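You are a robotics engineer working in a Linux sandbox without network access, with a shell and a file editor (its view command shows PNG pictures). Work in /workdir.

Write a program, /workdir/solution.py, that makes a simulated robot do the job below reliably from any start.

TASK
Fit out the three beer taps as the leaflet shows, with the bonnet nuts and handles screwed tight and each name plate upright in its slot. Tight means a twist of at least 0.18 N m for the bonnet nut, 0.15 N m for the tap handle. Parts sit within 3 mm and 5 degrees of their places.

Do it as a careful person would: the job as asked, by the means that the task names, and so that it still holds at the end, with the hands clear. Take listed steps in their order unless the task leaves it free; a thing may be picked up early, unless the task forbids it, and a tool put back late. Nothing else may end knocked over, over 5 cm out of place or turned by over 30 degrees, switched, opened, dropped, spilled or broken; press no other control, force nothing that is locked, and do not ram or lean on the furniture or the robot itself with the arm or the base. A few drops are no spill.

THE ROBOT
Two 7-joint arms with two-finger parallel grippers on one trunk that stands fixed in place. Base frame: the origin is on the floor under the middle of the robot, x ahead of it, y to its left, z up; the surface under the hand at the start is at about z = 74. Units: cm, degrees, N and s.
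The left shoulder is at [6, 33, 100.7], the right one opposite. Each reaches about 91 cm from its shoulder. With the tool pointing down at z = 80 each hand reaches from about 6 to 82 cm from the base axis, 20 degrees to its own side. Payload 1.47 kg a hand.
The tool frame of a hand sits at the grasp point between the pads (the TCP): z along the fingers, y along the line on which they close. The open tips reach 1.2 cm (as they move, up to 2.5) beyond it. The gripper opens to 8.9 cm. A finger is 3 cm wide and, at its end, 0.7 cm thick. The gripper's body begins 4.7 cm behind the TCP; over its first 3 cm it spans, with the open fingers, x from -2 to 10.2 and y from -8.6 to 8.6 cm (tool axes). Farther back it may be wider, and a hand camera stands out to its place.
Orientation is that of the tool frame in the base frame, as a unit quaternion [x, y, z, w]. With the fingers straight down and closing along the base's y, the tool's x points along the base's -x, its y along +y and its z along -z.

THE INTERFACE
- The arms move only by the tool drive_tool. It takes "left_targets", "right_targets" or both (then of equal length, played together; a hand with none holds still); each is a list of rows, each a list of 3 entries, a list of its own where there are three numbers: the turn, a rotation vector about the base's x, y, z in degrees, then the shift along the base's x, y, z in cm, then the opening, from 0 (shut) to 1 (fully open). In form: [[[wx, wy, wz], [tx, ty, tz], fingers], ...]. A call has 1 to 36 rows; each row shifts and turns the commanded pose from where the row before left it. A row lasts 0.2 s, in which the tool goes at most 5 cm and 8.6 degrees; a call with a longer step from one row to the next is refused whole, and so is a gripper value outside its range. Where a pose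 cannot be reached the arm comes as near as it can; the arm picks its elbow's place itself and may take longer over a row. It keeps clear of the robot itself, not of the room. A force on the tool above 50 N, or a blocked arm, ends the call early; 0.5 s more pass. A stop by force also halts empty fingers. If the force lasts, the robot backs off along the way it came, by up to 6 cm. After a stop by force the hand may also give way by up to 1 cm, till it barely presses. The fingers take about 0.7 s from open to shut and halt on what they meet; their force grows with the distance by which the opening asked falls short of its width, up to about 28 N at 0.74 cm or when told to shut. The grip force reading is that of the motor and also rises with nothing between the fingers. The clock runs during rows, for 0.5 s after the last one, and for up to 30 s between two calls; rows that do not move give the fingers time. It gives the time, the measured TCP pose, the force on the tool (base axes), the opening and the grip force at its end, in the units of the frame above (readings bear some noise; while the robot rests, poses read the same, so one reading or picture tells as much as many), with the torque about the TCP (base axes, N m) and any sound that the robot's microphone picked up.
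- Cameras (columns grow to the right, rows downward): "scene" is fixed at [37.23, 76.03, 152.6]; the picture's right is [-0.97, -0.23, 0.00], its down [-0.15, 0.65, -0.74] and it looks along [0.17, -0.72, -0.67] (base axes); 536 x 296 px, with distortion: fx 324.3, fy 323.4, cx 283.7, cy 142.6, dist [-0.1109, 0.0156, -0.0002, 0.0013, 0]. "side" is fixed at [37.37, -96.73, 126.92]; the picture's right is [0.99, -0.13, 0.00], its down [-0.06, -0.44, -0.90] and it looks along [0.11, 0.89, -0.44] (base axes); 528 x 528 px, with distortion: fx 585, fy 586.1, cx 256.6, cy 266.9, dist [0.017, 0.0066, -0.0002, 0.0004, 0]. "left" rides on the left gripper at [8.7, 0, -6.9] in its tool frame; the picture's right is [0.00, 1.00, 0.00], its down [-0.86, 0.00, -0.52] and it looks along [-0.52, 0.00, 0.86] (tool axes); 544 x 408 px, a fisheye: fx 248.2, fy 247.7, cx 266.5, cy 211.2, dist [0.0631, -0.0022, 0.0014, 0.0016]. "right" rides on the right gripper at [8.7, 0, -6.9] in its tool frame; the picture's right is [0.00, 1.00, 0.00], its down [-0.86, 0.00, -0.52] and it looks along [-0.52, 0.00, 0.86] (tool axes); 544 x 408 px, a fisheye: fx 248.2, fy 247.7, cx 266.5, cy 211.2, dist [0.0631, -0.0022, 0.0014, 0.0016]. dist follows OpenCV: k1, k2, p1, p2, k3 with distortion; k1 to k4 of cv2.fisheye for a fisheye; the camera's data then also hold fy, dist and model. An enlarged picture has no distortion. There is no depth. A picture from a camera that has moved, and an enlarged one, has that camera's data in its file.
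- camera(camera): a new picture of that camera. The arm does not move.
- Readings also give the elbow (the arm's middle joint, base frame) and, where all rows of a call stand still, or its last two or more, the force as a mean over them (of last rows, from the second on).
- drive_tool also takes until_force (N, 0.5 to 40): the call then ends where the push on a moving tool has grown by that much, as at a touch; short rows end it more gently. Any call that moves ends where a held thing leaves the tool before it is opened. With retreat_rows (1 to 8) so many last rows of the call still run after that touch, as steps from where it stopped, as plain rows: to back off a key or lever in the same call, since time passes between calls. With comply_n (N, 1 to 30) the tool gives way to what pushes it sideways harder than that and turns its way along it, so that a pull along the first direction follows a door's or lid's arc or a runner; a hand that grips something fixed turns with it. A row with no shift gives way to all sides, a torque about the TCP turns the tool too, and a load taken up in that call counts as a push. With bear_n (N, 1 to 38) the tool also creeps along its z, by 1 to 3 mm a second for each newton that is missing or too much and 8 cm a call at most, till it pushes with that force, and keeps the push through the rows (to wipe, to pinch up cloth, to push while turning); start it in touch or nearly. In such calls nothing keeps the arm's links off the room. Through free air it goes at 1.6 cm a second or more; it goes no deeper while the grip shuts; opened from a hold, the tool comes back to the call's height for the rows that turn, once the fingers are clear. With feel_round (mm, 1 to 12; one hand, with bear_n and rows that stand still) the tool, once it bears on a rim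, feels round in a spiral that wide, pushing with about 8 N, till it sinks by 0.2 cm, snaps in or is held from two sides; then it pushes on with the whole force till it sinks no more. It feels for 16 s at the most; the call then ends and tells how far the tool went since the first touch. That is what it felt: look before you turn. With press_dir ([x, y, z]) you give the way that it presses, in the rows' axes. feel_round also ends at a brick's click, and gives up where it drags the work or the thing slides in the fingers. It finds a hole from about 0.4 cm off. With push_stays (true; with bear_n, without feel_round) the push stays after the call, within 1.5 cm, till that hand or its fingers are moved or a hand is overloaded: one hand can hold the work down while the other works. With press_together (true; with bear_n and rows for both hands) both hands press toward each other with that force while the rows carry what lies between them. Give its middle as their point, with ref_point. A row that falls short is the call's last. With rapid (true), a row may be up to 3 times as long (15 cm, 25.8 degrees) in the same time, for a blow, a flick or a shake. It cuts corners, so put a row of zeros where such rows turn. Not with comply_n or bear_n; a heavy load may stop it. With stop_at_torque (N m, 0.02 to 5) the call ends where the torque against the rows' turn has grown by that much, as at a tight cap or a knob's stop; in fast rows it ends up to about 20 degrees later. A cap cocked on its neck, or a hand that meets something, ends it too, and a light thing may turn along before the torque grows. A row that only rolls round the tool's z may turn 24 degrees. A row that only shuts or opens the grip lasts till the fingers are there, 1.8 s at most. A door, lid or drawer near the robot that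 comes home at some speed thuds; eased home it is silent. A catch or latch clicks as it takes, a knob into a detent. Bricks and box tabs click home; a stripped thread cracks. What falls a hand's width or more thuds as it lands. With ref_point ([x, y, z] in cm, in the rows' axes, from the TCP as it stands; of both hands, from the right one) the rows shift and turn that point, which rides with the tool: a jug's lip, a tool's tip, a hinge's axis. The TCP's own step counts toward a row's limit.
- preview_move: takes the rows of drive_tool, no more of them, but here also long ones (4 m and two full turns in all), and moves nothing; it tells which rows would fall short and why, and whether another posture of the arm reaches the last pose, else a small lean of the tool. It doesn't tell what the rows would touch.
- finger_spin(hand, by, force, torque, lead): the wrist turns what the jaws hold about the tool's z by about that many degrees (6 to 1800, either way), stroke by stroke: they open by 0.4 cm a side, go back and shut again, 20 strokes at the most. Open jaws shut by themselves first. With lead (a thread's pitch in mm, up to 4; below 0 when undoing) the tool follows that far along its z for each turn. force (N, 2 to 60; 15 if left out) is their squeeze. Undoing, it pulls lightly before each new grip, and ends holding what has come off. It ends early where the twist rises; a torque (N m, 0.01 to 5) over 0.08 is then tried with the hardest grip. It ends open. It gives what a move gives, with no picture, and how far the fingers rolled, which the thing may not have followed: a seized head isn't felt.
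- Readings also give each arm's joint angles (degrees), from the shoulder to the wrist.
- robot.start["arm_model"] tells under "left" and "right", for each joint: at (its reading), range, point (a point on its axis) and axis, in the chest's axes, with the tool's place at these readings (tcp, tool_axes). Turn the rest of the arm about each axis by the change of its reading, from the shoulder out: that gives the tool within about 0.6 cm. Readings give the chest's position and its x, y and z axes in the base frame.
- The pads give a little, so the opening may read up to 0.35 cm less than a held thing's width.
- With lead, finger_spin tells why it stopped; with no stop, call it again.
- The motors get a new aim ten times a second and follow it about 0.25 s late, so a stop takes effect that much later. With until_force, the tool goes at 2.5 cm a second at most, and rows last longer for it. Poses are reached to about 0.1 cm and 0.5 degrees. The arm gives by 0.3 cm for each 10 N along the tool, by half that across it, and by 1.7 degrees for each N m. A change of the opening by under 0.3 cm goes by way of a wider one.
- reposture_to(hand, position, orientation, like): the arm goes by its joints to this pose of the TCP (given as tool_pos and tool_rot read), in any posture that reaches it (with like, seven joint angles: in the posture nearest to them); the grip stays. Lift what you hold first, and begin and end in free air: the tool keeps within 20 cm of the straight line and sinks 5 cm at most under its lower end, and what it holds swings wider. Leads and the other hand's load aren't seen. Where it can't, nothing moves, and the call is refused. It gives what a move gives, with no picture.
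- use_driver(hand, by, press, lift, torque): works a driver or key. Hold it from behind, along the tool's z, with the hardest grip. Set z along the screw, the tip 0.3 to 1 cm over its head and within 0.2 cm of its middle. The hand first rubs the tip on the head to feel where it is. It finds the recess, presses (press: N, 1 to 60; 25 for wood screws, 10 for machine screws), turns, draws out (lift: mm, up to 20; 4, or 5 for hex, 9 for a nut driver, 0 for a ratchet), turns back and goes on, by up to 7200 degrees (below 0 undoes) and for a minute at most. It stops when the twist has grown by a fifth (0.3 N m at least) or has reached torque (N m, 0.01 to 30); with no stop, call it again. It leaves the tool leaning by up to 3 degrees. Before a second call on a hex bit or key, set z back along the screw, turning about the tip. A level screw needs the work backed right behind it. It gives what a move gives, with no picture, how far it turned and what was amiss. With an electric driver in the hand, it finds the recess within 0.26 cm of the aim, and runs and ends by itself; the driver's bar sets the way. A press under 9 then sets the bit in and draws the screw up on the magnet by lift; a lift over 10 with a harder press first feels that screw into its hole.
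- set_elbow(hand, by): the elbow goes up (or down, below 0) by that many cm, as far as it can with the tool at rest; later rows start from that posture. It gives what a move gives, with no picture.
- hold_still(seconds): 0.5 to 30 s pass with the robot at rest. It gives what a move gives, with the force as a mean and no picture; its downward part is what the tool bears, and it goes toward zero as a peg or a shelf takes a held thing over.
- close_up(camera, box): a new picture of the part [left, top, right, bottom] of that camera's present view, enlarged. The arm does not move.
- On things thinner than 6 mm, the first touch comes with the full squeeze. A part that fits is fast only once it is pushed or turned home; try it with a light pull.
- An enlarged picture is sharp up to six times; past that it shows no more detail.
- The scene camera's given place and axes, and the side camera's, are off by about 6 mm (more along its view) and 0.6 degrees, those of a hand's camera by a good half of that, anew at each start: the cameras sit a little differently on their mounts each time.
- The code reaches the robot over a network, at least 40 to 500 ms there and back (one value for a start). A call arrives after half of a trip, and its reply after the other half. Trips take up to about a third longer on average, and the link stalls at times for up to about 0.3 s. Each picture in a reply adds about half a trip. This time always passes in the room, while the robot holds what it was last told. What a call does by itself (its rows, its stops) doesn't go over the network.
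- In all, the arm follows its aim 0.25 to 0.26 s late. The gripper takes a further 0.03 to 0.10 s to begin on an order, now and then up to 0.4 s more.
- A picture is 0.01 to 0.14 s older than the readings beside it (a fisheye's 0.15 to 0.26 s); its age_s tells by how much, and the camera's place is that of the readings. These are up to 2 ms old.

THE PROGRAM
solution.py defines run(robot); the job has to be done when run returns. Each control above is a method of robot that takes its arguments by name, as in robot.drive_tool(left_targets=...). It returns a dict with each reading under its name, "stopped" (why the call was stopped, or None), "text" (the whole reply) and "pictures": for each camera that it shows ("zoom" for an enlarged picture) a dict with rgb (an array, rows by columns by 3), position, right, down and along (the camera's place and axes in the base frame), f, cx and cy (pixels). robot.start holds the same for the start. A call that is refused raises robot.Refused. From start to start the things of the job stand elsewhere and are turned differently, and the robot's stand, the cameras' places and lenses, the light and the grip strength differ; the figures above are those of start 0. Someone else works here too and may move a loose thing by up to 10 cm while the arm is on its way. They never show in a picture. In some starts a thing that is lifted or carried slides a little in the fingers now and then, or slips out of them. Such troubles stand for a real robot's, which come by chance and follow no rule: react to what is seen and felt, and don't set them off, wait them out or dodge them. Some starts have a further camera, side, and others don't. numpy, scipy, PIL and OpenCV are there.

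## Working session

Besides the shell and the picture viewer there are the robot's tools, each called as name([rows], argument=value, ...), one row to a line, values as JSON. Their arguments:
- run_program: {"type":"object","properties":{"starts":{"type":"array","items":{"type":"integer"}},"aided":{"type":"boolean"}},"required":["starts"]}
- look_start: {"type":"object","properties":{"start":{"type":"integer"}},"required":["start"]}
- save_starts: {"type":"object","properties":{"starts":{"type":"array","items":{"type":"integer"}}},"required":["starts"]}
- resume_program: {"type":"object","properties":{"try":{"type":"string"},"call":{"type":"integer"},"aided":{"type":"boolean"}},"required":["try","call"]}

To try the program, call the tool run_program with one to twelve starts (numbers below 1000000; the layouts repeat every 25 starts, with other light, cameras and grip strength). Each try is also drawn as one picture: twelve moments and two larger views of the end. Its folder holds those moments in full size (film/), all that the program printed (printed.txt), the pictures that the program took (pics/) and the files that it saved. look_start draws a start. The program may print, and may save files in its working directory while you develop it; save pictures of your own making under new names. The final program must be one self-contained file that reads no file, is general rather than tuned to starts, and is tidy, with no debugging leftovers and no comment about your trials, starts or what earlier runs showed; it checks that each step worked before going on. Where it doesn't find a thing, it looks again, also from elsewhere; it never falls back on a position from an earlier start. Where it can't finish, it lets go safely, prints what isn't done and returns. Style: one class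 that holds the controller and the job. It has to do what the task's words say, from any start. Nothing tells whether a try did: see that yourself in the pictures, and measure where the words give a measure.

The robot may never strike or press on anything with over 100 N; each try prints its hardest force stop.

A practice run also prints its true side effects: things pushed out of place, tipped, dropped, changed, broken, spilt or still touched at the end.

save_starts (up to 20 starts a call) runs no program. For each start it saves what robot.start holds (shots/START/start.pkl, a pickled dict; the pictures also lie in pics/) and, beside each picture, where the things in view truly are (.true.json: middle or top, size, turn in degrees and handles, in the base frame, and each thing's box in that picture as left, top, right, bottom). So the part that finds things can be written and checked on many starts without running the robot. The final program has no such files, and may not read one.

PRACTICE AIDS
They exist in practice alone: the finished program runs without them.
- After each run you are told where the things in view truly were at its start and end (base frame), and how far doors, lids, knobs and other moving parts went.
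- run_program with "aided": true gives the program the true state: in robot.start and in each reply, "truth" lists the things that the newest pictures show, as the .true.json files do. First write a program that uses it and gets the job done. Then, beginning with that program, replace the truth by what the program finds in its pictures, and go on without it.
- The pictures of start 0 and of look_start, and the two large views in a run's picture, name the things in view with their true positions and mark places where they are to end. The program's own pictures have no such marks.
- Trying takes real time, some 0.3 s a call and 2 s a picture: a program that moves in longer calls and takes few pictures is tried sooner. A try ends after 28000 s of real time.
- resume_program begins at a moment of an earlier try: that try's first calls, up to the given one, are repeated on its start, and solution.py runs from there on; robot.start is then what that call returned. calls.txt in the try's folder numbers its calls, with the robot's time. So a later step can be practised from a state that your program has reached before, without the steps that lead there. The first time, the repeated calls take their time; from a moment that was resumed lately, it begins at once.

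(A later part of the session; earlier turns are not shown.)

```bash
cd /workdir; sed -n 960,1420p job.py
```

```text
                    views.append(self.wide_view(hand))
        self.block = self.find_block(views)
        if self.block is None:
            raise self.Setback("the tap block is not to be seen")
        self.note_fixtures(views)
        close = self.views_of_block("right") + self.views_of_block("left")
        self.block, share = self.calibrate(close, self.block)
        if share < 0.4:
            raise self.Setback("the tap block could not be measured")
        for view in views + close:
            self.mounted(view)
            view.depth = self.hand_mask(view) * np.float32(FAR)
        self.note_fixtures(views + close)
        del self.fixtures["unknown"]
        self.find_parts(views + close)

    def note_fixtures(self, views):
        self.fixtures = {"taps": self.placed(self.block, self.tap_shapes())}
        self.occlude(views, self.fixtures["taps"])
        self.find_furniture(views)
        self.fixtures["unknown"] = self.placed(self.block, [self.box([-5, 0, 5.5], [30, 60, 5.5])])

    def table_area(self):
        return self.block[:2, 3] + [-34, -57], self.block[:2, 3] + [28, 57]

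    def views_of_block(self, hand):
        """Enlarged pictures of the block from above, from the side and from the front."""
        views = []
        for eye, target, yaw in BLOCK_STATIONS:
            eye, target = self.carry(self.block, np.multiply([eye, target], [1, SIDE[hand], 1]))
            if any(self.view_from(hand, eye + [-back, SIDE[hand] * aside, back / 2], target, yaw * SIDE[hand])
                   for back, aside in ((0, 0), (0, 8), (5, 0), (5, 16), (10, 16))):
                self.call("hold_still", seconds=0.5)
                views.append(self.develop(self.close_up(hand, target, 15)))
        return views

    def make_way(self, hand):
        """Park the other arm."""
        self.park(HANDS[1 - HANDS.index(hand)])

    def part_edges(self, kind, eye):
        if kind in PROFILES:
            return self.lathe_edges(PROFILES[kind], eye, 0.15)
        if kind == "plate":
            arc = np.radians(np.linspace(0, 90, 5))
            corner = [3, 6] + PLATE_CORNER * (np.c_[np.cos(arc), np.sin(arc)] - 1)
            frame = self.pose(X * -0.25, np.array([Y, Z, X]).T)
            rows = self.prism_edges(np.vstack([[3, 0], corner, corner[::-1] * [-1, 1], [-3, 0]]), 0.5,
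                                    self.carry(np.linalg.inv(frame), eye), 0.2)
            return np.c_[self.carry(frame, rows[:, :3]), rows[:, 3:] @ frame[:3, :3].T]
        rows = [self.prism_edges(self.rectangle(2.7, 17.4), 1.6, eye, 0.5)]
        for y in TAPS.values():
            corners = np.c_[self.rectangle(0.325, 3.075) + [0, y], [1.6] * 4]
            rows += [self.strokes(corners[::2], corners[1::2], 0.5), self.strokes(corners[1::2], corners[2::-2], 0.1)]
        for centre in (DOWEL * [1, side, 0] for side in (1, -1)):
            rows.append(self.lathe_edges([(1, 1.6), (0.45, 1.6), (0.45, 0)], eye - centre, 0.15) + np.r_[centre, 0, 0, 0])
        return np.vstack(rows)

    def edges_of(self, kind, above=-1.0):
        """A function that gives the edges of a part, as far as they lie above a height on it, for an eye."""
        def edges(eye):
            rows = self.part_edges(kind, eye)
            return rows[rows[:, 2] > above]
        return edges

    @staticmethod
    def height(kind):
        return 2 * BOXES[kind][2] if kind in BOXES else PROFILES[kind][:, 1].max()

    def middle(self, part, pose=None):
        return self.carry(part.pose if pose is None else pose, Z * self.height(part.kind) / 2)

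    @staticmethod
    def stance(part):
        """How a part rests: 0 upright, 1 lying, 2 in a way that leads to upright only by way of lying."""
        up = part.pose[2, :3]
        if abs(up[2]) < 0.7:
            return 1 + (part.kind == "plate" and abs(up[1]) > 0.7)
        return 2 * (up[2] < 0 and len(RESTS[part.kind]) > 2)

    def stood(self, part, axes, ground):
        """The pose of a part that is so turned, with its middle over a point and its lowest point on it."""
        pose = self.pose(axes=axes)
        return self.shifted(pose, ground - [*self.middle(part, pose)[:2], self.part_cloud(part.kind, pose)[:, 2].min()])

    def guesses(self, part, eye, any_way):
        """Poses that a part may have which is seen from the eye: as it is thought to rest, or in any way."""
        centre = self.middle(part)
        grounds = np.unique(self.grounded(centre + self.grid((-2, -2), (3, 3), 0, 2), part)[..., 2].round(2))
        if any_way and part.kind != "rail":
            turns = [self.turn(Z * yaw) @ self.turn(rest) for rest in RESTS[part.kind]
                     for yaw in range(0, 360, 12 if part.kind == "plate" or 0 < rest[1] < 180 else 360)]
            poses = [self.stood(part, axes, np.r_[centre[:2], ground]) for axes in turns for ground in grounds]
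        else:
            rises = grounds - self.grounded(centre, part)[2]
            poses = [self.shifted(part.pose, Z * rise) for rise in rises if abs(rise) < (2 if part.kind in PROFILES else 0.01)]
        slant = (eye - centre) * [1, 1, 0] / (eye - centre)[2]
        return [self.shifted(pose, slant * (self.middle(part, pose) - centre)[2]) for pose in poses]

    def portrait(self, hand, part):
        """An enlarged picture of a resting part, with what hides it entered."""
        view = self.close_up(hand, self.middle(part), KINDS[part.kind].view)
        self.occlude([view], self.obstacles(without=[part], skip=("leaflet", "boards")))
        return view

    def measure(self, views, part, any_way=False):
        """Correct the pose of a resting part from enlarged pictures. Returns whether it was there."""
        def edges_at(pose):
            return self.edges_of(part.kind, 1.4 if part.kind == "plate" and pose[2, 2] > 0.9 else -1)

        def searched(guess, reach, step, yaws):
            turns = part.kind in BOXES or abs(guess[2, 2]) < 0.9
            step *= 1.9 if turns else 1
            return self.search(views, edges_at(guess), self.around(guess, reach, step, yaws if turns else [0]), step)

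        def fitted(near, views):
            loose = part.kind not in RINGS and (abs(near[2, 2]) < 0.9 or any_way and part.kind in BOXES)
            spread = [0.5, 0.5, 0.3, 3, 3, 3] if loose else [0.5, 0.5, 0.03, 0.1, 0.1, 3]
            return self.fit(views, edges_at(near), lambda values: self.nudged(near, values[:3], values[3:]), spread,
                            (0.4, 0.3) * any_way + (0.2, 0.12, 0.08))

        guesses = self.guesses(part, views[0].eye, any_way)
        if any_way:
            found = [searched(guess, 0.8 if part.kind in RINGS else 2.8, 0.1, (-4, 0, 4)) for guess in guesses]
            nears = [pose for pose, _ in sorted(found, key=lambda pair: -pair[1])[:36]]
        else:
            nears = [searched(guess, 1.3, 0.08, np.arange(-6, 6.1, 1.5))[0] for guess in guesses]
        results = [fitted(near, views) for near in nears]
        if len(views) > 1:
            results = [(pose, np.mean([fitted(pose, [view])[1] for view in views])) for pose, _ in results]
        pose, share = max(results, key=lambda result: result[1])
        for view in views:
            self.seen_at(view, part, pose, edges_at(pose), share)
        if share < KINDS[part.kind].sure:
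            return False
        part.pose = pose
        return True

    def measure_held(self, hand):
        """Find in an enlarged picture how the held part sits in the fingers. Returns by how much that has changed."""
        part, tool = self.load[hand], self.tool(hand)
        view = self.close_up(hand, self.carry(tool @ part.in_hand, KINDS[part.kind].watch), KINDS[part.kind].view)
        if part.kind != "rail":
            view.depth[:] = FAR
        edges, known = self.edges_of(part.kind), tool @ part.in_hand
        pads = self.shifted(tool, self.carry(known, Z * KINDS[part.kind].hold) - tool[:3, 3])

        def slid(pose, shift, turn):
            return pads @ self.pose(shift, self.turn(turn)) @ np.linalg.inv(pads) @ pose

        def refined(near):
            spread = [0.3, 0.1, 0.2, 3 if part.kind == "handle" else 0.5, 3, 0.5]
            return self.fit([view], edges, lambda values: slid(near, values[:3], values[3:]), spread, (0.2, 0.12, 0.08))

        pose, share = refined(known)
        shifts = self.grid((-1.6, -1.6), (1.61, 1.61), 0, 0.13).reshape(-1, 3)[:, [0, 2, 1]] @ tool[:3, :3].T
        leans = (0, 4, -4, 8, -8, 13, -13) if part.kind == "handle" else (0,)
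        for turn in sorted(itertools.product(leans, (0, 5, -5, 10, -10, 16, -16, 23, -23), (0,)), key=np.linalg.norm):
            if share < 0.8:
                turned = slid(known, 0 * Z, turn)
                near, _ = self.search([view], edges, [self.shifted(turned, shift) for shift in shifts], 0.13)
                pose, share = max((pose, share), refined(near), key=lambda result: result[1])
        self.seen_at(view, part, pose, edges, share)
        if share < KINDS[part.kind].sure:
            raise self.Setback("the %s is not seen in the fingers" % part.kind)
        slide = np.linalg.inv(known) @ pose
        change = max(np.linalg.norm(slide[:3, 3]), np.linalg.norm(self.turn_of(slide)) / 14)
        if change > 0.25 or part.kind not in RINGS:
            part.in_hand = np.linalg.inv(tool) @ pose
        return change

    def seen_at(self, view, part, pose, edges, share):
        pass

    def face(self, part, unlike=()):
        """Bring a camera to a place with a clear view of a resting part, unlike the views given. Returns its hand, or None."""
        centre, shapes = self.middle(part), self.obstacles(without=[part])
        cloud = self.part_cloud(part.kind, part.pose)
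        cloud = cloud[::len(cloud) // 25 + 1]
        options = []
        for reach, slope, bearing in itertools.product((17, 26), (40, 55, 70, 82), range(0, 360, 30)):
            sight = self.turn(Z * bearing) @ self.turn(Y * -slope)[:, 0]
            eye = centre + (reach + KINDS[part.kind].view - 3) * sight
            rays = cloud + np.arange(1, 22, 0.4)[:, None, None] * self.unit(eye - cloud)
            worth = 3 * np.mean(self.distances(rays.reshape(-1, 3), shapes).reshape(rays.shape[:2]).min(0) > 0.35)
            worth += (part.kind == "plate") * min(abs(sight @ part.pose[:3, 0]), 0.55) * 2 - reach / 30 - abs(slope - 65) / 100
            worth -= sum(5 * max(0, sight @ self.unit(view.eye - centre) - 0.8) for view in unlike)
            for hand in HANDS:
                stretch = np.linalg.norm(eye - self.arm[hand].points[1])
                options.append((worth - max(0, stretch - 55) / 20 - self.is_parked(hand) / 5, hand, eye))
        for _, hand, eye in sorted(options, key=lambda option: -option[0])[:80]:
            if self.view_from(hand, eye, centre):
                self.call("hold_still", seconds=0.5)
                return hand
        return None

    def inspect(self, part):
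        """Find from two places close by how a part rests. Returns False where it is seen not to be there."""
        views = []
        for _ in range(2):
            hand = self.face(part, unlike=views)
            if hand is not None:
                views.append(self.portrait(hand, part))
        part.inspected = not views or self.measure(views, part, any_way=True)
        return part.inspected

    def locate(self, part):
        """Make sure of where a part is. If it is not there, look round that place, and then all over the table."""
        if part.pose is not None and (part.inspected or self.inspect(part)):
            return
        if part.pose is not None:
            self.lose(part, self.middle(part))
        views = []
        for near, least in ((part.near, 0.45), (None, 0.33), (None, 0.22)):
            views += self.search_views(near)
            area = self.table_area()
            if near is not None:
                area = np.maximum(near[:2] - 26, area[0]), np.minimum(near[:2] + 26, area[1])
            for score, pose in self.candidates(views, part, area, 3) if views else []:
                if score > least:
                    part.pose = pose
                    if self.inspect(part):
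                        return
                    part.not_at.append(self.rod(self.middle(part) - 2 * Z, self.middle(part) + 2 * Z, 0.2))
                    part.pose = None
        part.not_at = []
        raise self.Setback("a %s is not to be found" % part.kind)

    def search_views(self, near):
        """Wide pictures round a place, or without one of the whole table, with the known things entered."""
        shift = self.random.uniform(-4, 4, 3) * [1, 1, 0]
        if near is None:
            stations = [(hand, self.carry(self.block, np.multiply([eye, target], [1, SIDE[hand], 1]) + shift))
                        for hand in HANDS for eye, target in SEARCH_STATIONS]
        else:
            ground = np.array([*near[:2], TABLE]) + shift / 2
            stations = [(HANDS[int(near[1] < 0)], (ground + offset, ground + np.multiply(offset, [0.3, 0.3, 0])))
                        for offset in ([-12, 9, 32], [-12, -9, 32], [4, -9, 36], [4, 9, 36])]
        views = [self.wide_view(hand) for hand, (eye, target) in stations if self.view_from(hand, eye, target)]
        self.occlude(views, self.fixtures["taps"] + self.fixtures["leaflet"])
        for part in self.parts:
            if part.pose is not None:
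                self.occlude(views, self.placed(part.pose, self.part_shapes(part.kind)), blank=part.kind != "rail")
        return views

    # ------------------------------------------------------------------ choosing a grasp

    def grasp_pose(self, axes, width, floor):
        """The tool's pose with its pads round the origin, as deep as they may go without passing the floor."""
        pad = (self.grid((-1.5, -3.8), (1.51, 0.01), 0, 0.1).reshape(-1, 3)[:, [0, 2, 1]] + Z * self.tip(width)) @ axes.T
        height = max(floor - pad[:, 2].min(), -(self.tip(width) - 2.2) * axes[2, 2])
        chord = pad[np.abs(pad[:, 2] + height - max(0.0, floor)) < 0.25].mean(0)
        return self.pose([*-chord[:2], height], axes)

    def holds_on(self, part, anywhere):
        """The points by which a part may be held, each with a cost and the line across it on which the fingers close.

        With anywhere, those are added that only do for carrying."""
        hold, axes = Z * KINDS[part.kind].hold, part.pose[:3, :3]
        if part.kind == "rail":
            return [(abs(by) / 2, hold + Y * by, axes[:, 0]) for by in (0, 3, -3, 6, -6)]
        if part.kind == "plate":
            return [(0, hold, axes[:, 1])] + [(0.5, Z * BOXES["plate"][2], axes[:, 2])] * anywhere
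        lying = self.stance(part) == 1
        offsets = [0] + ([-1.5, -3, -4.5, -6.5] if lying else [1.2, 2.0]) * (part.kind == "handle" and anywhere)
        return [(abs(by) / 2, hold + Z * by, self.unit(np.cross(Z, axes[:, 2])) if lying else None) for by in offsets]

    def grasps(self, part, holds):
        """Ways to take a part as it rests, as pairs of a cost and a tool pose."""
        kind, upright = KINDS[part.kind], self.stance(part) == 0
        lowest = self.part_cloud(part.kind, part.pose)[:, 2].min()
        asides = (0, 0.5, -0.5, 0.9, -0.9) if part.kind in RINGS or upright == (part.kind == "handle") else (0,)
        found = []
        for cost, hold, across in holds:
            anchor = self.carry(part.pose, hold)
            floor = max(self.grounded(anchor, part)[2], lowest - 0.1, anchor[2] - 1.5) + 0.12
            if upright:
                floor = part.pose[2, 3] + kind.floor
            if across is None:
                turns = [self.turn(Z * yaw) for yaw in range(0, 360, 15)]
            elif abs(across[2]) < 0.5:
                yaw = np.degrees(np.arctan2(across[1], across[0]))
                turns = [self.turn(self.swing(across * [1, 1, 0], across)) @ self.turn(Z * (yaw + by)) for by in (90, -90)]
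                floor += abs(across[2]) * (kind.width / 2 + SLACK)
            else:
                continue
            for pitch in (0, 15, -15, 30, -30, 45, -45, 55, 65):
                level = self.grasp_pose(self.downward(0, pitch), kind.width, floor - anchor[2])
                found += [(cost + abs(pitch) / 12 + (pitch < 0) + 2.5 * abs(aside), self.pose(anchor, axes) @ self.shifted(level, X * aside))
                          for axes, aside in itertools.product(turns, asides)]
        return found

    def backed(self, pose, by):
        return self.shifted(pose, -by * pose[:3, 2])

    def gaps(self, cloud, poses, moves, shapes):
        """For each pose, the least gap of the cloud to the shapes over the moves, a function of the pose each."""
        reach = np.linalg.norm(cloud, axis=1).max() + 14
        shapes = [shape for shape in shapes
                  if np.linalg.norm(shape.pose[:3, 3] - poses[0][:3, 3]) < reach + np.linalg.norm(shape.half)]
        gaps = np.array([np.min(cloud @ pose[2, :3]) + pose[2, 3] - TABLE for pose in poses])
        gaps = np.where(gaps > 0.02, 3.0, -1.0)
        for move in moves:
            still_free = np.flatnonzero(gaps > 0)
            for batch in np.array_split(still_free, len(still_free) // 60 + 1) if len(still_free) else []:
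                gaps[batch] = np.minimum(gaps[batch], self.clearances(cloud, [move(poses[i]) for i in batch], shapes))
        return gaps

    def free_grasps(self, part, shapes, holds):
        """The grasps that keep clear of the shapes, with a higher cost where they only just do."""
        grasps = self.grasps(part, holds)
        if not grasps:
            return []
        costs, poses = zip(*grasps)
        width = KINDS[part.kind].width
        approach = [lambda pose, by=by: self.backed(pose, by) for by in (0, 1.5, 3.5, HOVER)]
        gaps = self.gaps(self.hand_cloud(width + SLACK), poses, approach, shapes)
        gaps = np.minimum(gaps, self.gaps(self.hand_cloud(width), poses, approach[:1], shapes))
        own = self.gaps(self.hand_cloud(width + SLACK), poses, approach[:1], self.placed(part.pose, self.part_shapes(part.kind)))
        return [(cost + 4 * max(0, 1 - gap / 1.2) ** 2, pose) for cost, pose, gap, clear in zip(costs, poses, gaps, own)
                if gap > 0.12 and clear > 0.1]

    def lift_path(self, part, grasp, shapes):
        """The shift by which a grasped part comes free, straight up if that can be, or None."""
        cloud = np.vstack([self.hand_cloud(KINDS[part.kind].width), self.part_cloud(part.kind, np.linalg.inv(grasp) @ part.pose)])
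        shapes = [shape for shape in shapes if shape.half[2] > 0.75]
        for shift in [Z * 4.0] + ([] if part.kind == "plate" else [-5.0 * grasp[:3, 2], -8.0 * grasp[:3, 2]]):
            gaps = self.clearances(cloud, [self.shifted(grasp, shift * share) for share in (0, 0.25, 0.5, 0.75, 1)], shapes)
            if gaps[1:].min() >= min(gaps[0], 0.1) - 0.02 and gaps[-1] > 0.3:
                return shift
        return None

    def placings(self, hand, part, in_hand, target):
        """Tool poses at which the held part sits on the target and the hand has room, the best first."""
        poses = [pose @ np.linalg.inv(in_hand) for pose in target.poses]
        width, shapes = KINDS[part.kind].width, self.obstacles(without=[part])
        rises = [lambda pose, by=by: self.shifted(pose, Z * by * target.rise) for by in (0, 0.5, 1)]
        gaps = np.minimum(self.gaps(self.hand_cloud(width), poses, rises, shapes),
                          self.gaps(self.hand_cloud(width + SLACK), poses, rises, shapes))
        now = self.tool(hand)[:3, :3]
        for i in np.argsort([6 * max(0, 0.8 - gap) - np.sum(pose[:3, :3] * now) for pose, gap in zip(poses, gaps)]):
            wrist = self.backed(poses[i], WRIST_BACK)[2, 3] - WRIST_ASIDE * np.linalg.norm(poses[i][:2, 2])
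            if gaps[i] > 0.06 and wrist > TABLE + WRIST_ROOM + 2 and all(
                    self.posture(hand, rise(poses[i])) is not None for rise in rises[::2]):
                yield poses[i]

    def can_place(self, hand, part, in_hand, target):
        return next(self.placings(hand, part, in_hand, target), None) is not None

    @staticmethod
    def has_failed(part, hand, pose):
        return any(hand == plan.hand and np.sum(pose[:3, :3] * plan.pose[:3, :3]) > 2.85 for plan in part.failed)

    def transfers(self, part, target, shapes=None):
        """Plans by which a part can be taken to the target, the best first."""
        shapes = self.obstacles(without=[part]) if shapes is None else shapes
        options, verdicts = [], {}
        for cost, grasp in self.free_grasps(part, shapes, self.holds_on(part, anywhere=not target.seat)):
            for hand in HANDS:
                if not self.has_failed(part, hand, grasp):
                    away = max(0, -SIDE[hand] * (grasp[1, 3] + target.poses[0][1, 3])) / 40
                    options.append((cost + away - 0.2 * np.sum(grasp[:3, :3] * self.tool(hand)[:3, :3]), hand, grasp))
        for _, hand, grasp in sorted(options, key=lambda option: option[0]):
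            in_hand = np.linalg.inv(grasp) @ part.pose
            key = hand, tuple(in_hand[:3, 2 * (part.kind in PROFILES):].round(1).ravel())
            if verdicts.get(key) is False or any(self.posture(hand, self.backed(grasp, by)) is None for by in (0, HOVER)):
                continue
            if key not in verdicts:
                verdicts[key] = self.can_place(hand, part, in_hand, target)
            lift = self.lift_path(part, grasp, shapes) if verdicts[key] else None
            if lift is not None and self.posture(hand, self.shifted(grasp, lift)) is not None:
                yield Plan(hand, grasp, lift)

    def seat(self, kind, tap):
        """Where a part is put on: the poses that it may have there, and from how high it is lowered."""
        pose = self.block @ self.pose(KINDS[kind].seat + Y * TAPS.get(tap, 0))
        yaws = range(0, 360, 180 if kind in BOXES else 15)
        entry = {"rail": DOWEL[2], "plate": 11.6}.get(kind, LEVER[2])
        return SimpleNamespace(poses=[pose @ self.pose(axes=self.turn(Z * yaw)) for yaw in yaws], seat=True,
                               rise=entry + 1.5 - KINDS[kind].seat[2])

    def room(self, part, poses):
        """How open the table is round a part at each pose, up to 1 where a hand can take it from any side."""
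        cloud = self.part_cloud(part.kind, np.eye(4))[::9]
        shapes = self.obstacles(without=[part]) + self.placed(self.block, [self.box([TABLE_EDGE - 10, 0, 0], [10, 80, 1])])
        raised = [self.shifted(pose, Z * 7) for pose in poses]
        return np.minimum(self.clearances(cloud, poses, shapes) / 3, self.clearances(cloud, raised, shapes, 6.0) / 6)

    def open_places(self, part, away_from=None):
        """Targets for a part that is set aside, the better first: nearer to upright, with its top to the robot, as it rests."""
        stance, rests, around = self.stance(part), RESTS[part.kind], range(0, 360, 30)
        if part.kind == "plate" and stance < 2:
            others = self.obstacles(without=[part], skip=tuple(self.fixtures))
            for slot in self.slots:
                if self.distances(self.middle(part, slot)[None], others)[0] > 1:
                    yield SimpleNamespace(poses=[slot, slot @ self.pose(axes=self.turn(Z * 180))], seat=True, rise=3.0)
        if stance > (part.kind not in RINGS):
            for drop in (0.4, 1.3):
                yield self.open_place(part, self.turn(rests[stance - 1]), around, away_from, drop)
        if stance == 1:
            yield self.open_place(part, self.turn(rests[1]), (150, 180, 210), away_from)
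        if stance or part.kind != "plate":
            yield self.open_place(part, part.pose[:3, :3], around, away_from)

    def open_place(self, part, axes, yaws, away_from, drop=0.0):
        """A target on the open table, where both hands reach, for a part so turned; it may be let go from a little above it."""
        places = self.carry(self.block, self.grid((-26, -36), (-7, 37), 0, 3).reshape(-1, 3))
        ways = np.linalg.norm((places - self.middle(part))[:, :2], axis=1)
        turned = [self.stood(part, self.turn(Z * yaw) @ axes, Z * drop) for yaw in yaws]
        room = np.array([self.room(part, [self.shifted(pose, place) for place in places])
                         for pose in (turned[:1] if part.kind in RINGS else turned)])
        costs = np.linalg.norm(places[:, :2] - [44, 0], axis=1) / 30 + ways / 40 + 9 * (ways < 4) - 8 * room
        if self.part_cloud(part.kind, turned[0])[:, 2].max() > 5:
            costs += np.maximum(0, 26 - np.linalg.norm(places - self.block[:3, 3], axis=1)) / 4
        if away_from is not None:
            costs += (25 - self.distances(places, self.placed(away_from.pose, self.part_shapes(away_from.kind)), 25.0)) / 4
        best = np.argsort(costs + np.zeros((len(turned), 1)), axis=None, kind="stable")[:36]
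        return SimpleNamespace(poses=[self.shifted(turned[i // len(places)], places[i % len(places)]) for i in best],
                               seat=False, rise=3.0, drop=drop)

    # ------------------------------------------------------------------ taking and putting

    def holds(self, hand):
        part = self.load[hand]
        return part is not None and abs(self.reading[hand + "_opening"] - part.width + 0.05) < 0.4

    def fetch(self, part, target):
        """Take a part in a way that lets it be put on the target. Returns the hand, or None where there is no such way."""
        plan = self.seize(part, lambda: self.transfers(part, target))
        if plan is None:
            return None
        if part.kind == "plate" and part.near is None:
            self.slots.append(part.pose)
        lifted = self.shifted(self.tool(plan.hand), plan.onward)
        if self.creep(plan.hand, lifted, force=12, step=1.0) or not self.holds(plan.hand):
            raise self.Setback("the %s did not come up" % part.kind)
        part.failed, part.not_at = [], []
        return plan.hand

    def seize(self, part, plans):
        """Shut the fingers on a part by the best of the plans, which are made anew if it has moved. Returns that plan, or None."""
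        for _ in range(4):
            if part.pose is None:
                self.locate(part)
            plan = self.hover(plans(), KINDS[part.kind].width + SLACK)
            if plan is None:
                return None
            grasp = self.adjusted(plan.hand, part, plan.pose)
            if grasp is not None:
                part.failed.append(plan)
                self.take(plan.hand, part, grasp)
                return plan
        raise self.Setback("the %s could not be reached" % part.kind)

    def hover(self, plans, opening):
        """Follow the first of the plans to which there is a way, and stop short of the part."""
        for plan in itertools.islice(plans, 12):
            self.make_way(plan.hand)
            self.unwind(plan.hand)
            self.opening[plan.hand] = opening
            rows = self.plan_route(plan.hand, self.backed(plan.pose, HOVER), onward=plan.pose)
```

```bash
cd /workdir; sed -n 1420,1901p job.py
```

```text
            rows = self.plan_route(plan.hand, self.backed(plan.pose, HOVER), onward=plan.pose)
            if rows:
                self.travel(plan.hand, self.backed(plan.pose, HOVER), rows)
                return plan
        return None

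    def adjusted(self, hand, part, pose):
        """The hovering hand's goal after a last look at the part, or None where it has to be planned anew."""
        known, inspected, part.inspected = part.pose, part.inspected, False
        if not (self.measure([self.portrait(hand, part)], part) or inspected):
            self.locate(part)
            return None
        old, new = (self.carry(one, Z * KINDS[part.kind].hold) for one in (known, part.pose))
        pose = self.pose(new, self.turn(Z * self.turn_of(part.pose @ np.linalg.inv(known))[2])) @ self.pose(-old) @ pose
        gap = self.gaps(self.hand_cloud(self.opening[hand]), [pose], [lambda pose: pose], self.obstacles(without=[part]))[0]
        return pose if gap > 0.03 else None

    def approach(self, hand, part, goal):
        """From above a part, go along the fingers to the goal."""
        self.creep(hand, self.backed(goal, HOVER - 2.5))
        met = self.creep(hand, self.backed(goal, 0.5))
        if not met:
            self.settle(hand, goal, 0.1)
        if met or np.linalg.norm(self.tool(hand)[:3, 3] - goal[:3, 3]) > 0.35:
            self.creep(hand, self.backed(goal, HOVER), force=15)
            raise self.Setback("the fingers met something beside the %s" % part.kind)

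    def take(self, hand, part, grasp):
        """From above a part: go down and shut the fingers on it."""
        self.approach(hand, part, grasp)
        self.load[hand], part.in_hand = part, np.linalg.inv(self.tool(hand)) @ part.pose
        part.in_hand[1, 3] -= self.middle(part, part.in_hand)[1]
        part.width = self.width_at(part, grasp)
        self.grip(hand, 0)
        if not self.holds(hand):
            self.let_go(hand)
            raise self.Setback("the %s was not between the fingers" % part.kind)

    def width_at(self, part, grasp):
        """How wide a part is between the pads."""
        if part.kind != "handle":
            return KINDS[part.kind].width
        pads = self.carry(np.linalg.inv(part.pose) @ grasp, [[x, 0, z] for x in (-1.5, 1.5) for z in (0, 2.5)])[:, 2]
        return 2 * np.interp(np.linspace(pads.min(), pads.max()), *PROFILES["handle"][1:-1, ::-1].T).max()

    def let_go(self, hand):
        """Open the fingers and back away."""
        part, self.load[hand] = self.load[hand], None
        self.grip(hand, KINDS[part.kind].width + SLACK)
        self.back_away(hand)

    def back_away(self, hand):
        tool = self.tool(hand)
        ways = [[self.within_reach(hand, pose, spare=0) for pose in self.line(tool, goal, step=1.3)]
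                for goal in (self.backed(tool, 5), self.shifted(tool, Z * 5))]
        self.follow(hand, max(ways, key=lambda poses: self.clearances(self.moving_cloud(hand), poses, self.obstacles()).min()))

    def bring(self, hand, target, aside=0 * Z):
        """Carry the held part over the target and line it up. Returns the tool's pose with the part seated."""
        part = self.load[hand]
        for _ in range(3):
            poses = (self.shifted(pose, Z * target.rise) for pose in self.placings(hand, part, part.in_hand, target))
            above = self.travel_to_any(hand, poses, down=target.rise) @ part.in_hand
            if not self.holds(hand):
                raise self.Setback("the %s slipped out" % part.kind)
            if self.measure_held(hand) < 0.35:
                break
        pose = self.tool(hand) @ part.in_hand
        if part.kind in PROFILES:
            above[:3, :3] = self.turn(self.swing(pose[:3, 2], above[:3, 2])) @ pose[:3, :3]
        above = above @ np.linalg.inv(part.in_hand)
        self.settle(hand, self.shifted(above, aside))
        return self.shifted(above, -Z * target.rise)

    def put_on(self, hand, target):
        """Lower the held part onto its seat, feeling for the way in, and let go once it is home."""
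        part, kind = self.load[hand], KINDS[self.load[hand].kind]
        for attempt in range(4):
            aside = self.turn(Z * 120 * attempt) @ X * 0.18 * (attempt > 0)
            seated = self.bring(hand, target, aside)
            self.creep(hand, self.shifted(seated, aside - 0.7 * Z), force=4, step=0.3)
            if self.holds(hand) and self.tool(hand)[2, 3] > seated[2, 3] + 0.25:
                self.follow(hand, [self.tool(hand)] * 4, bear_n=kind.push, feel_round=3, press_dir=[0, 0, -1])
            if not self.holds(hand):
                raise self.Setback("the %s slipped out" % part.kind)
            miss = self.tool(hand)[:3, 3] - seated[:3, 3]
            self.note("put", part.kind, miss)
            if np.linalg.norm(miss[:2]) < 0.6 and -0.5 < miss[2] < 0.3:
                part.pose = target.poses[0]
                self.let_go(hand)
                return
            self.creep(hand, self.shifted(self.tool(hand), Z * (target.rise - miss[2])), force=15)
        raise self.Setback("the %s did not go home" % part.kind)

    def put_down(self, hand, target):
        """Lower the held part until it touches the table, and let go."""
        part = self.load[hand]
        resting = self.bring(hand, target)
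        self.creep(hand, self.shifted(resting, -(0.6 + target.drop) * Z), force=3, step=0.3)
        if not self.holds(hand):
            raise self.Setback("the %s slipped out" % part.kind)
        part.pose = self.shifted(resting, -target.drop * Z) @ part.in_hand
        self.let_go(hand)
        if target.drop:
            self.locate(part)

    def note(self, *words):
        pass

    # ------------------------------------------------------------------ parts that are hemmed in

    def touches(self, part):
        """Poses of the shut hand with its lowest corner or edge on top of a part, each with a cost."""
        top = np.array([*self.middle(part)[:2], self.part_cloud(part.kind, part.pose)[:, 2].max()])
        tips = np.array([[x, y, self.tip(0) - 0.05] for x in (-1.35, 1.35) for y in (-0.7, 0.7)])
        leans = [0 * Z] + [self.turn(Z * bearing) @ Y * lean for lean in (12, 22, 32, 42, 52, 62) for bearing in range(0, 360, 15)]
        for lean, yaw in itertools.product(leans, range(0, 360, 15)):
            axes = self.turn(lean) @ self.downward(yaw)
            heights = tips @ axes[2]
            lowest = tips[heights < heights.min() + 0.15]
            for aside in (0, 1, -1) if np.ptp(lowest[:, 0]) else (0,):
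                yield (np.linalg.norm(lean) / 200 + 0.05 * len(lowest) + 0.15 * abs(aside),
                       self.pose(top - axes @ (lowest.mean(0) + X * aside), axes))

    def slides(self, part):
        """For each direction in which a part can slide to a more open place: how open that is, and the shift."""
        cloud = self.part_cloud(part.kind, np.eye(4))
        shapes = self.obstacles(without=[part], skip=("boards",))
        ground, found = self.grounded(self.middle(part), part)[2], []
        for bearing in range(0, 360, 15):
            shifts = np.outer(np.arange(0, 16.1, 0.5), self.turn(Z * bearing)[:, 0])
            poses = [self.shifted(part.pose, shift) for shift in shifts]
            gaps = self.clearances(cloud, poses, shapes)
            level = np.array([np.all(self.grounded(self.carry(pose, cloud[::5]), part)[:, 2] <= ground + 0.1) for pose in poses])
            free = np.cumprod((gaps > min(gaps[0] - 0.03, 0.3)) & level)
            room = self.room(part, poses)
            worth = free * (np.minimum(room, 0.85) - room[0] - np.arange(len(poses)) / 400)
            if worth.max() > 0.1:
                found.append((worth.max(), shifts[worth.argmax()]))
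        return sorted(found, key=lambda slide: -slide[0])

    def drags(self, part):
        """Plans to draw a part into the open under a fingertip, the best first."""
        slides = self.slides(part)[:10] if self.is_low(part) else []
        if not slides:
            return
        shapes, cloud = self.obstacles(without=[part]), self.hand_cloud(0)
        costs, poses = map(np.array, zip(*self.touches(part)))
        approach = [lambda pose, by=by: self.shifted(self.backed(pose, by), Z * (0.6 if by else -0.15)) for by in (0, 0.1, 2, 4, HOVER)]
        free = self.gaps(cloud[::12], poses, approach, shapes) > 0.1
        if not free.any():
            return
        costs, poses = costs[free], poses[free]
        gaps = self.gaps(cloud[::3], poses, approach, shapes)
        best = np.argsort(costs - np.minimum(gaps, 1.0))[:120]
        costs, poses = costs[best], poses[best]
        gaps, options = self.gaps(cloud, poses, approach, shapes), []
        for worth, shift in slides:
            way = [lambda pose, share=share: self.shifted(pose, shift * share) for share in np.linspace(0, 1, 11)[1:]]
            clear = np.minimum(gaps, self.gaps(cloud[::2], poses, way, shapes))
            options += [(cost - min(gap, 0.8) - 1.5 * worth, pose, shift) for cost, pose, gap in zip(costs, poses, clear) if gap > 0.1]
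        for _, pose, shift in sorted(options, key=lambda option: option[0]):
            for hand in sorted(HANDS, key=lambda hand: -SIDE[hand] * pose[1, 3]):
                if not self.has_failed(part, hand, pose) and all(
                        self.posture(hand, one) is not None for one in (pose, self.backed(pose, HOVER), self.shifted(pose, shift))):
                    yield Plan(hand, pose, shift)

    def drag(self, part):
        """Draw a part into the open under a fingertip. Returns whether there was a way to try that."""
        plan = self.hover(self.drags(part), 0.0)
        if plan is None:
            return False
        hand = plan.hand
        part.failed.append(plan)
        self.approach(hand, part, self.shifted(plan.pose, Z * 0.6))
        self.creep(hand, self.shifted(plan.pose, -0.5 * Z), force=2.5, step=0.15)
        self.note("touch", self.tool(hand)[:3, 3] - plan.pose[:3, 3], plan.onward)
        start = self.tool(hand)
        self.follow(hand, self.line(start, self.shifted(start, plan.onward), step=0.4),
                    bear_n=7 if part.kind == "rail" else 3, press_dir=[0, 0, -1], until_force=12)
        part.pose, part.inspected = self.shifted(part.pose, (self.tool(hand) - start)[:3, 3] * [1, 1, 0]), False
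        self.creep(hand, self.shifted(self.tool(hand), Z * 1.2), force=12)
        self.back_away(hand)
        self.locate(part)
        return True

    def rail_way(self, rail, side, stages):
        """Poses of the rail as it is drawn to one side with its trailing end on the table.

        A stage gives that end's x and y in the block's frame, the rail's turn and its slope."""
        local = np.linalg.inv(self.block) @ rail.pose
        flip = self.pose(axes=self.turn(Z * 180 * (local[1, 1] < 0)))
        local = local @ flip
        stages = np.array([[*self.carry(local, -side * BOXES["rail"] * Y)[:2], self.turn_of(local)[2], 0], *stages])
        states = np.vstack([np.linspace(a, b, int(np.abs(b - a).max() / 1.2) + 2)[1:] for a, b in zip(stages, stages[1:])])
        return [self.block @ self.pose([x, y, 0.05], self.turn(Z * yaw) @ self.turn(X * side * slope))
                @ self.pose(side * BOXES["rail"] * Y) @ flip for x, y, yaw, slope in states]

    def withdrawals(self, rail):
        """Plans to draw the rail lengthwise from behind the spouts, by one end, and to lay it down in the open."""
        if rail.kind != "rail":
            return
        shapes, cloud = self.obstacles(without=[rail]), self.part_cloud("rail", np.eye(4))
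        middle = self.carry(np.linalg.inv(self.block), rail.pose[:3, 3])
        ends = [(abs(by) / 2, np.array([0, by, KINDS["rail"].hold]), rail.pose[:3, 0]) for by in (14, -14, 15, -15, 16, -16)]
        for side in (1, -1):
            start, clear = middle[1] - side * BOXES["rail"][1], side * (max(TAPS.values()) + 2.5)
            legs = [[(CHANNEL, start, 0, first), (CHANNEL, clear, 0, last)] for first in range(9) for last in range(first, 23, 2)]
            ways = [self.rail_way(rail, side, leg) for leg in legs]
            gaps = [self.clearances(cloud[::2], way[3::2], shapes).min() for way in ways]
            leg, way = legs[np.argmax(gaps)], ways[np.argmax(gaps)]
            if max(gaps) < 0.15:
                continue
            grasps = [(cost, grasp) for cost, grasp in self.free_grasps(rail, shapes, ends)
                      if side * (grasp[1, 3] - rail.pose[1, 3]) > 0]
            for _, grasp in sorted(grasps, key=lambda pair: pair[0])[:8]:
                hold = np.linalg.inv(rail.pose) @ grasp
                both = np.vstack([cloud[::2], self.carry(hold, self.hand_cloud(KINDS["rail"].width + SLACK)[::2])])
                if self.clearances(both, way[3::2], shapes).min() < 0.12:
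                    continue
                for _ in range(150):
                    x, y, yaw, out = self.random.uniform([-27, -28, -20, -27], [-15, 12, 20, -14])
                    slope = leg[1][3]
                    whole = self.rail_way(rail, side, leg + [(out, clear, 0, slope), (x, side * y, yaw, slope), (x, side * y, yaw, 0)])
                    if self.room(rail, whole[-1:])[0] > 0.5 and self.clearances(both, whole[len(way) + 3::2], shapes).min() > 0.7:
                        for hand in HANDS[::side]:
                            if not self.has_failed(rail, hand, grasp) and all(self.posture(hand, pose @ hold) is not None for pose in whole[::5]):
                                yield Plan(hand, grasp, whole)
                        break

    def withdraw(self, rail):
        """Draw the rail from behind the spouts. Returns whether there was a way to try that."""
        plan = self.seize(rail, lambda: self.withdrawals(rail))
        if plan is None:
            return False
        self.follow(plan.hand, [pose @ np.linalg.inv(rail.in_hand) for pose in plan.onward], until_force=10)
        rail.pose = self.tool(plan.hand) @ rail.in_hand
        self.let_go(plan.hand)
        self.locate(rail)
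        return True

    def is_low(self, part):
        return self.part_cloud(part.kind, part.pose)[:, 2].max() < TABLE + 4.5

    def move_aside(self, part, away_from=None):
        """Carry or draw a part into the open. Returns whether there was a way to try that."""
        self.locate(part)
        for place in self.open_places(part, away_from):
            hand = self.fetch(part, place)
            if hand is not None:
                self.set_aside(hand, place)
                return True
        return self.drag(part) or self.withdraw(part)

    def set_aside(self, hand, place):
        (self.put_on if place.seat else self.put_down)(hand, place)

    def could_move(self, part, gone):
        """Whether a part could be moved aside if the other parts named were gone."""
        poses = [other.pose for other in gone]
        for other in gone:
            other.pose = None
        transfers = (plan for place in self.open_places(part) for plan in self.transfers(part, place))
        possible = any(itertools.chain(transfers, self.drags(part), self.withdrawals(part)))
        for other, pose in zip(gone, poses):
            other.pose = pose
        return possible

    def free(self, part):
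        """Move a part that cannot be taken to its seat, or else those that are in the way."""
        if self.move_aside(part):
            return
        others = [other for other in self.parts if other is not part and other.pose is not None and not other.fitted and other.kind != "plate"]
        cloud = self.part_cloud(part.kind, part.pose)
        gaps = [self.distances(cloud, self.placed(other.pose, self.part_shapes(other.kind)), 25.0).min() for other in others]
        blockers = [others[i] for i in np.argsort(gaps) if gaps[i] < 25]
        if not blockers or not self.could_move(part, blockers):
            raise self.Setback("there is no way to take the %s" % part.kind)
        for other in blockers[::-1]:
            rest = [one for one in blockers if one is not other]
            if rest and self.could_move(part, rest):
                blockers = rest
        self.note("blockers", [(other.kind, (self.middle(other) - self.block[:3, 3]).round()) for other in blockers])
        for other in blockers:
            self.move_aside(other, away_from=part)

    # ------------------------------------------------------------------ screwing

    def wrist_room(self, hand, angles=None):
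        """How far the tool can roll back and forth about its z."""
        angles = self.joints(hand) if angles is None else angles
        tool, _, axes = self.forward(hand, angles)
        return np.sort((self.arm[hand].limits[6] * 0.92 - angles[6]) * np.sign(axes[6] @ tool[:3, 2]))

    def screw(self, part, entry):
        """Turn a nut or handle down its thread from the pose of entry, stroke by stroke, and tighten it."""
        kind, thread = KINDS[part.kind], THREADS[part.kind]
        top, stop = entry[:3, 3] + Z * thread.grip, 360 * thread.turns - 100
        hand = self.come_over(top, kind.width + SLACK)
        seated = False
        for _ in range(12):
            self.take_hold(hand, part, top - Z * thread.pitch * min(part.turned / 360, thread.turns))
            if seated or part.turned > stop - 80:
                break
            self.follow(hand, [self.shifted(self.tool(hand), -0.15 * Z)], kind.width - 0.4)
            went, seated = self.roll(hand, min(self.wrist_room(hand)[1], stop - part.turned), stop_at_torque=0.12)
            part.turned += went
            self.note("stroke", round(part.turned), seated)
        tight = False
        for _ in range(3):
            if not tight:
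                reply = self.call("finger_spin", hand=hand, by=360, force=15, torque=thread.tight + 0.1, lead=10 * thread.pitch)
                self.note("spin", reply["stopped"], reply["fingers rolled"], reply["strokes"])
                self.opening[hand] = max(reply[hand + "_opening"], kind.width + SLACK)
                tight = "torque asked" in (reply["stopped"] or "")
        self.tested(hand, part)
        self.back_away(hand)
        part.pose = self.shifted(entry, -Z * thread.pitch * thread.turns * (1.0 if tight else 0.5))
        self.confirm(part, hand)
        if not tight:
            raise self.Setback("the %s does not get tight" % part.kind)

    def tested(self, hand, part):
        pass

    def come_over(self, place, opening):
        """Bring a hand that reaches a place from straight above to just over it, and return that hand."""
        poses = [self.pose(place + Z * 4, self.downward(yaw)) for yaw in range(0, 360, 20)]
        for spare, hand in itertools.product((2, 0), sorted(HANDS, key=self.is_parked)):
            if self.posture(hand, self.shifted(poses[9], X * spare)) is not None:
                self.make_way(hand)
                self.opening[hand] = opening
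                poses.sort(key=lambda pose: -np.sum(pose[:3, :3] * self.tool(hand)[:3, :3]))
                self.travel_to_any(hand, (pose for pose in poses if self.posture(hand, pose, margin=15) is not None), down=4)
                return hand
        raise self.Setback("no hand reaches a tap from above")

    def sits(self, hand, part):
        """Whether an enlarged picture shows a part where it is taken to be."""
        view, edges = self.portrait(hand, part), self.edges_of(part.kind, 1.7 if part.kind == "plate" else -1)
        pose, share = self.fit([view], edges, lambda values: self.nudged(part.pose, values[:3], values[3:]),
                               [0.1, 0.1, 0.3, 1, 1, 0.3], (0.3, 0.2, 0.12, 0.08))
        self.seen_at(view, part, pose, edges, share)
        return share > KINDS[part.kind].sure and np.linalg.norm(pose[:3, 3] - part.pose[:3, 3]) < 0.45

    def confirm(self, part, hand=None):
        """Check that a part is on its seat: with the hand that is there, and in doubt from a better place."""
        part.fitted = hand is not None and self.sits(hand, part)
        if not part.fitted:
            hand = self.face(part)
            part.fitted = hand is None or self.sits(hand, part)
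        if not part.fitted:
            self.lose(part, self.middle(part))

    @staticmethod
    def lose(part, near):
        """Forget where a part is, but for the place round which to look for it."""
        part.pose, part.near, part.inspected, part.failed, part.turned = None, near, False, [], 0.0

    def take_hold(self, hand, part, place):
        """Open, roll the wrist back as far as it goes and centre the hand on the place."""
        self.opening[hand] = KINDS[part.kind].width + SLACK
        if self.reading[hand + "_opening"] < self.opening[hand] - 0.3:
            self.grip(hand, self.opening[hand])
        self.roll(hand, min(0, self.wrist_room(hand)[0]))
        axes = self.tool(hand)[:3, :3]
        self.settle(hand, self.pose(place, self.turn(self.swing(axes[:, 2], -Z)) @ axes), 0.17)

    # ------------------------------------------------------------------ the job

    def choose_part(self, kind, tap):
        if kind in RINGS:
            loose = [part for part in self.parts if part.kind == kind and not part.fitted]
            return max(loose, key=lambda part: -FAR if part.pose is None else part.pose[1, 3])
        return next(part for part in self.parts if part.kind == kind and part.colour in (tap, "oak"))

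    def clear_the_way(self, behind):
        """Move the parts behind the block's face, or those before it, that would hinder the work or be shut in by it."""
        levers = [self.rod(self.carry(self.block, LEVER + Y * y - 4 * Z), self.carry(self.block, LEVER + Y * y), 8) for y in TAPS.values()]
        coming = [shape for kind, tap in self.steps()[:4] for shape in self.placed(self.seat(kind, tap).poses[0], self.part_shapes(kind))]
        for shape in coming:
            shape.half = shape.half + 0.7
        order = [kind for kind, _ in self.steps()]
        for part in sorted(self.parts, key=lambda part: -order.index(part.kind)):
            if part.kind in BOXES or part.pose is None or behind != (self.middle(part)[0] > self.block[0, 3] - BLOCK[0]):
                continue
            gone = [other for other in self.parts if order.index(other.kind) < order.index(part.kind)]
            for _ in range(3):
                hinders = self.distances(self.part_cloud(part.kind, part.pose), levers).min() < 0
                target = self.seat(part.kind, part.colour if part.colour in TAPS else "green")
                if not hinders and any(self.transfers(part, target, self.obstacles(without=[part, *gone]) + coming)):
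                    break
                self.note("free", part.kind, self.middle(part) - self.block[:3, 3])
                self.free(part)

    def fit_part(self, part, tap):
        """Put a part on its seat and, if it has a thread, screw it tight."""
        target = self.seat(part.kind, tap)
        if part.pose is None and part.near is not None and np.linalg.norm((part.near - target.poses[0][:3, 3])[:2]) < 3.5:
            part.pose = target.poses[0]
            self.confirm(part)
        for _ in range(6):
            if not part.fitted:
                hand = self.fetch(part, target)
                if hand is None:
                    self.note("free", part.kind, self.middle(part) - self.block[:3, 3])
                    self.free(part)
                    continue
                self.put_on(hand, target)
                self.confirm(part, hand)
            if part.fitted and part.kind in THREADS:
                self.screw(part, target.poses[0])
            if part.fitted:
                return
        raise self.Setback("the %s could not be brought to its seat" % part.kind)

    def recover(self):
        """After a setback, get the hands empty and clear."""
        for hand, part in self.load.items():
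            if self.holds(hand):
                self.creep(hand, self.shifted(self.tool(hand), Z * 4), force=12, step=1.0)
            if self.holds(hand):
                places = (place for place in self.open_places(part) if self.can_place(hand, part, part.in_hand, place))
                with contextlib.suppress(self.Setback, StopIteration):
                    self.set_aside(hand, next(places))
                self.lower(hand)
            if self.load[hand] is not None:
                self.load[hand] = None
                self.lose(part, self.tool(hand)[:3, 3])
                self.back_away(hand)

    def lower(self, hand):
        """Bring what a hand still holds straight down until it rests on something, and open the fingers."""
        if self.holds(hand):
            self.creep(hand, self.shifted(self.tool(hand), Z * (TABLE - self.tool(hand)[2, 3])), force=3)
            self.grip(hand, self.load[hand].width + SLACK)

    def attempt(self, step, *arguments, tries=5):
        """Do a step, and do it again after a setback. Returns None, or what went wrong last."""
        for _ in range(tries):
            try:
                self.recover()
                step(*arguments)
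                return None
            except self.Setback as setback:
                trouble = str(setback)
                self.note("SETBACK", trouble)
        return trouble

    def steps(self):
        return [("rail", None)] + [("plate", tap) for tap in ("green", "blue", "red")] + [
            (kind, tap) for kind in ("washer", "nut", "collar", "handle") for tap in TAPS]

    def work(self):
        """Go through the leaflet's steps, leave the hands empty and clear, and print what is not done."""
        trouble = self.attempt(self.survey, tries=3)
        if trouble:
            print("Nothing is fitted: %s." % trouble)
            return
        for part in self.parts:
            if part.pose is None:
                self.attempt(self.locate, part, tries=1)
        self.attempt(self.clear_the_way, True, tries=2)
        undone = {}
        for kind, tap in self.steps():
            needed = [("rail", None)] if kind == "plate" else [(other, tap) for other in RINGS]
            if any(step in undone for step in needed):
                trouble = "the part under it is missing"
            else:
                trouble = self.attempt(self.fit_part, self.choose_part(kind, tap), tap)
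            if trouble:
                undone[kind, tap] = trouble
            if kind == "rail":
                self.attempt(self.clear_the_way, False, tries=2)
        for hand in HANDS:
            self.attempt(self.park, hand, tries=3)
        for (kind, tap), trouble in undone.items():
            print("Not done: the %s%s (%s)." % (kind, " of the %s tap" % tap if tap else "", trouble))


def run(robot):
    TapFitter(robot).work()
```

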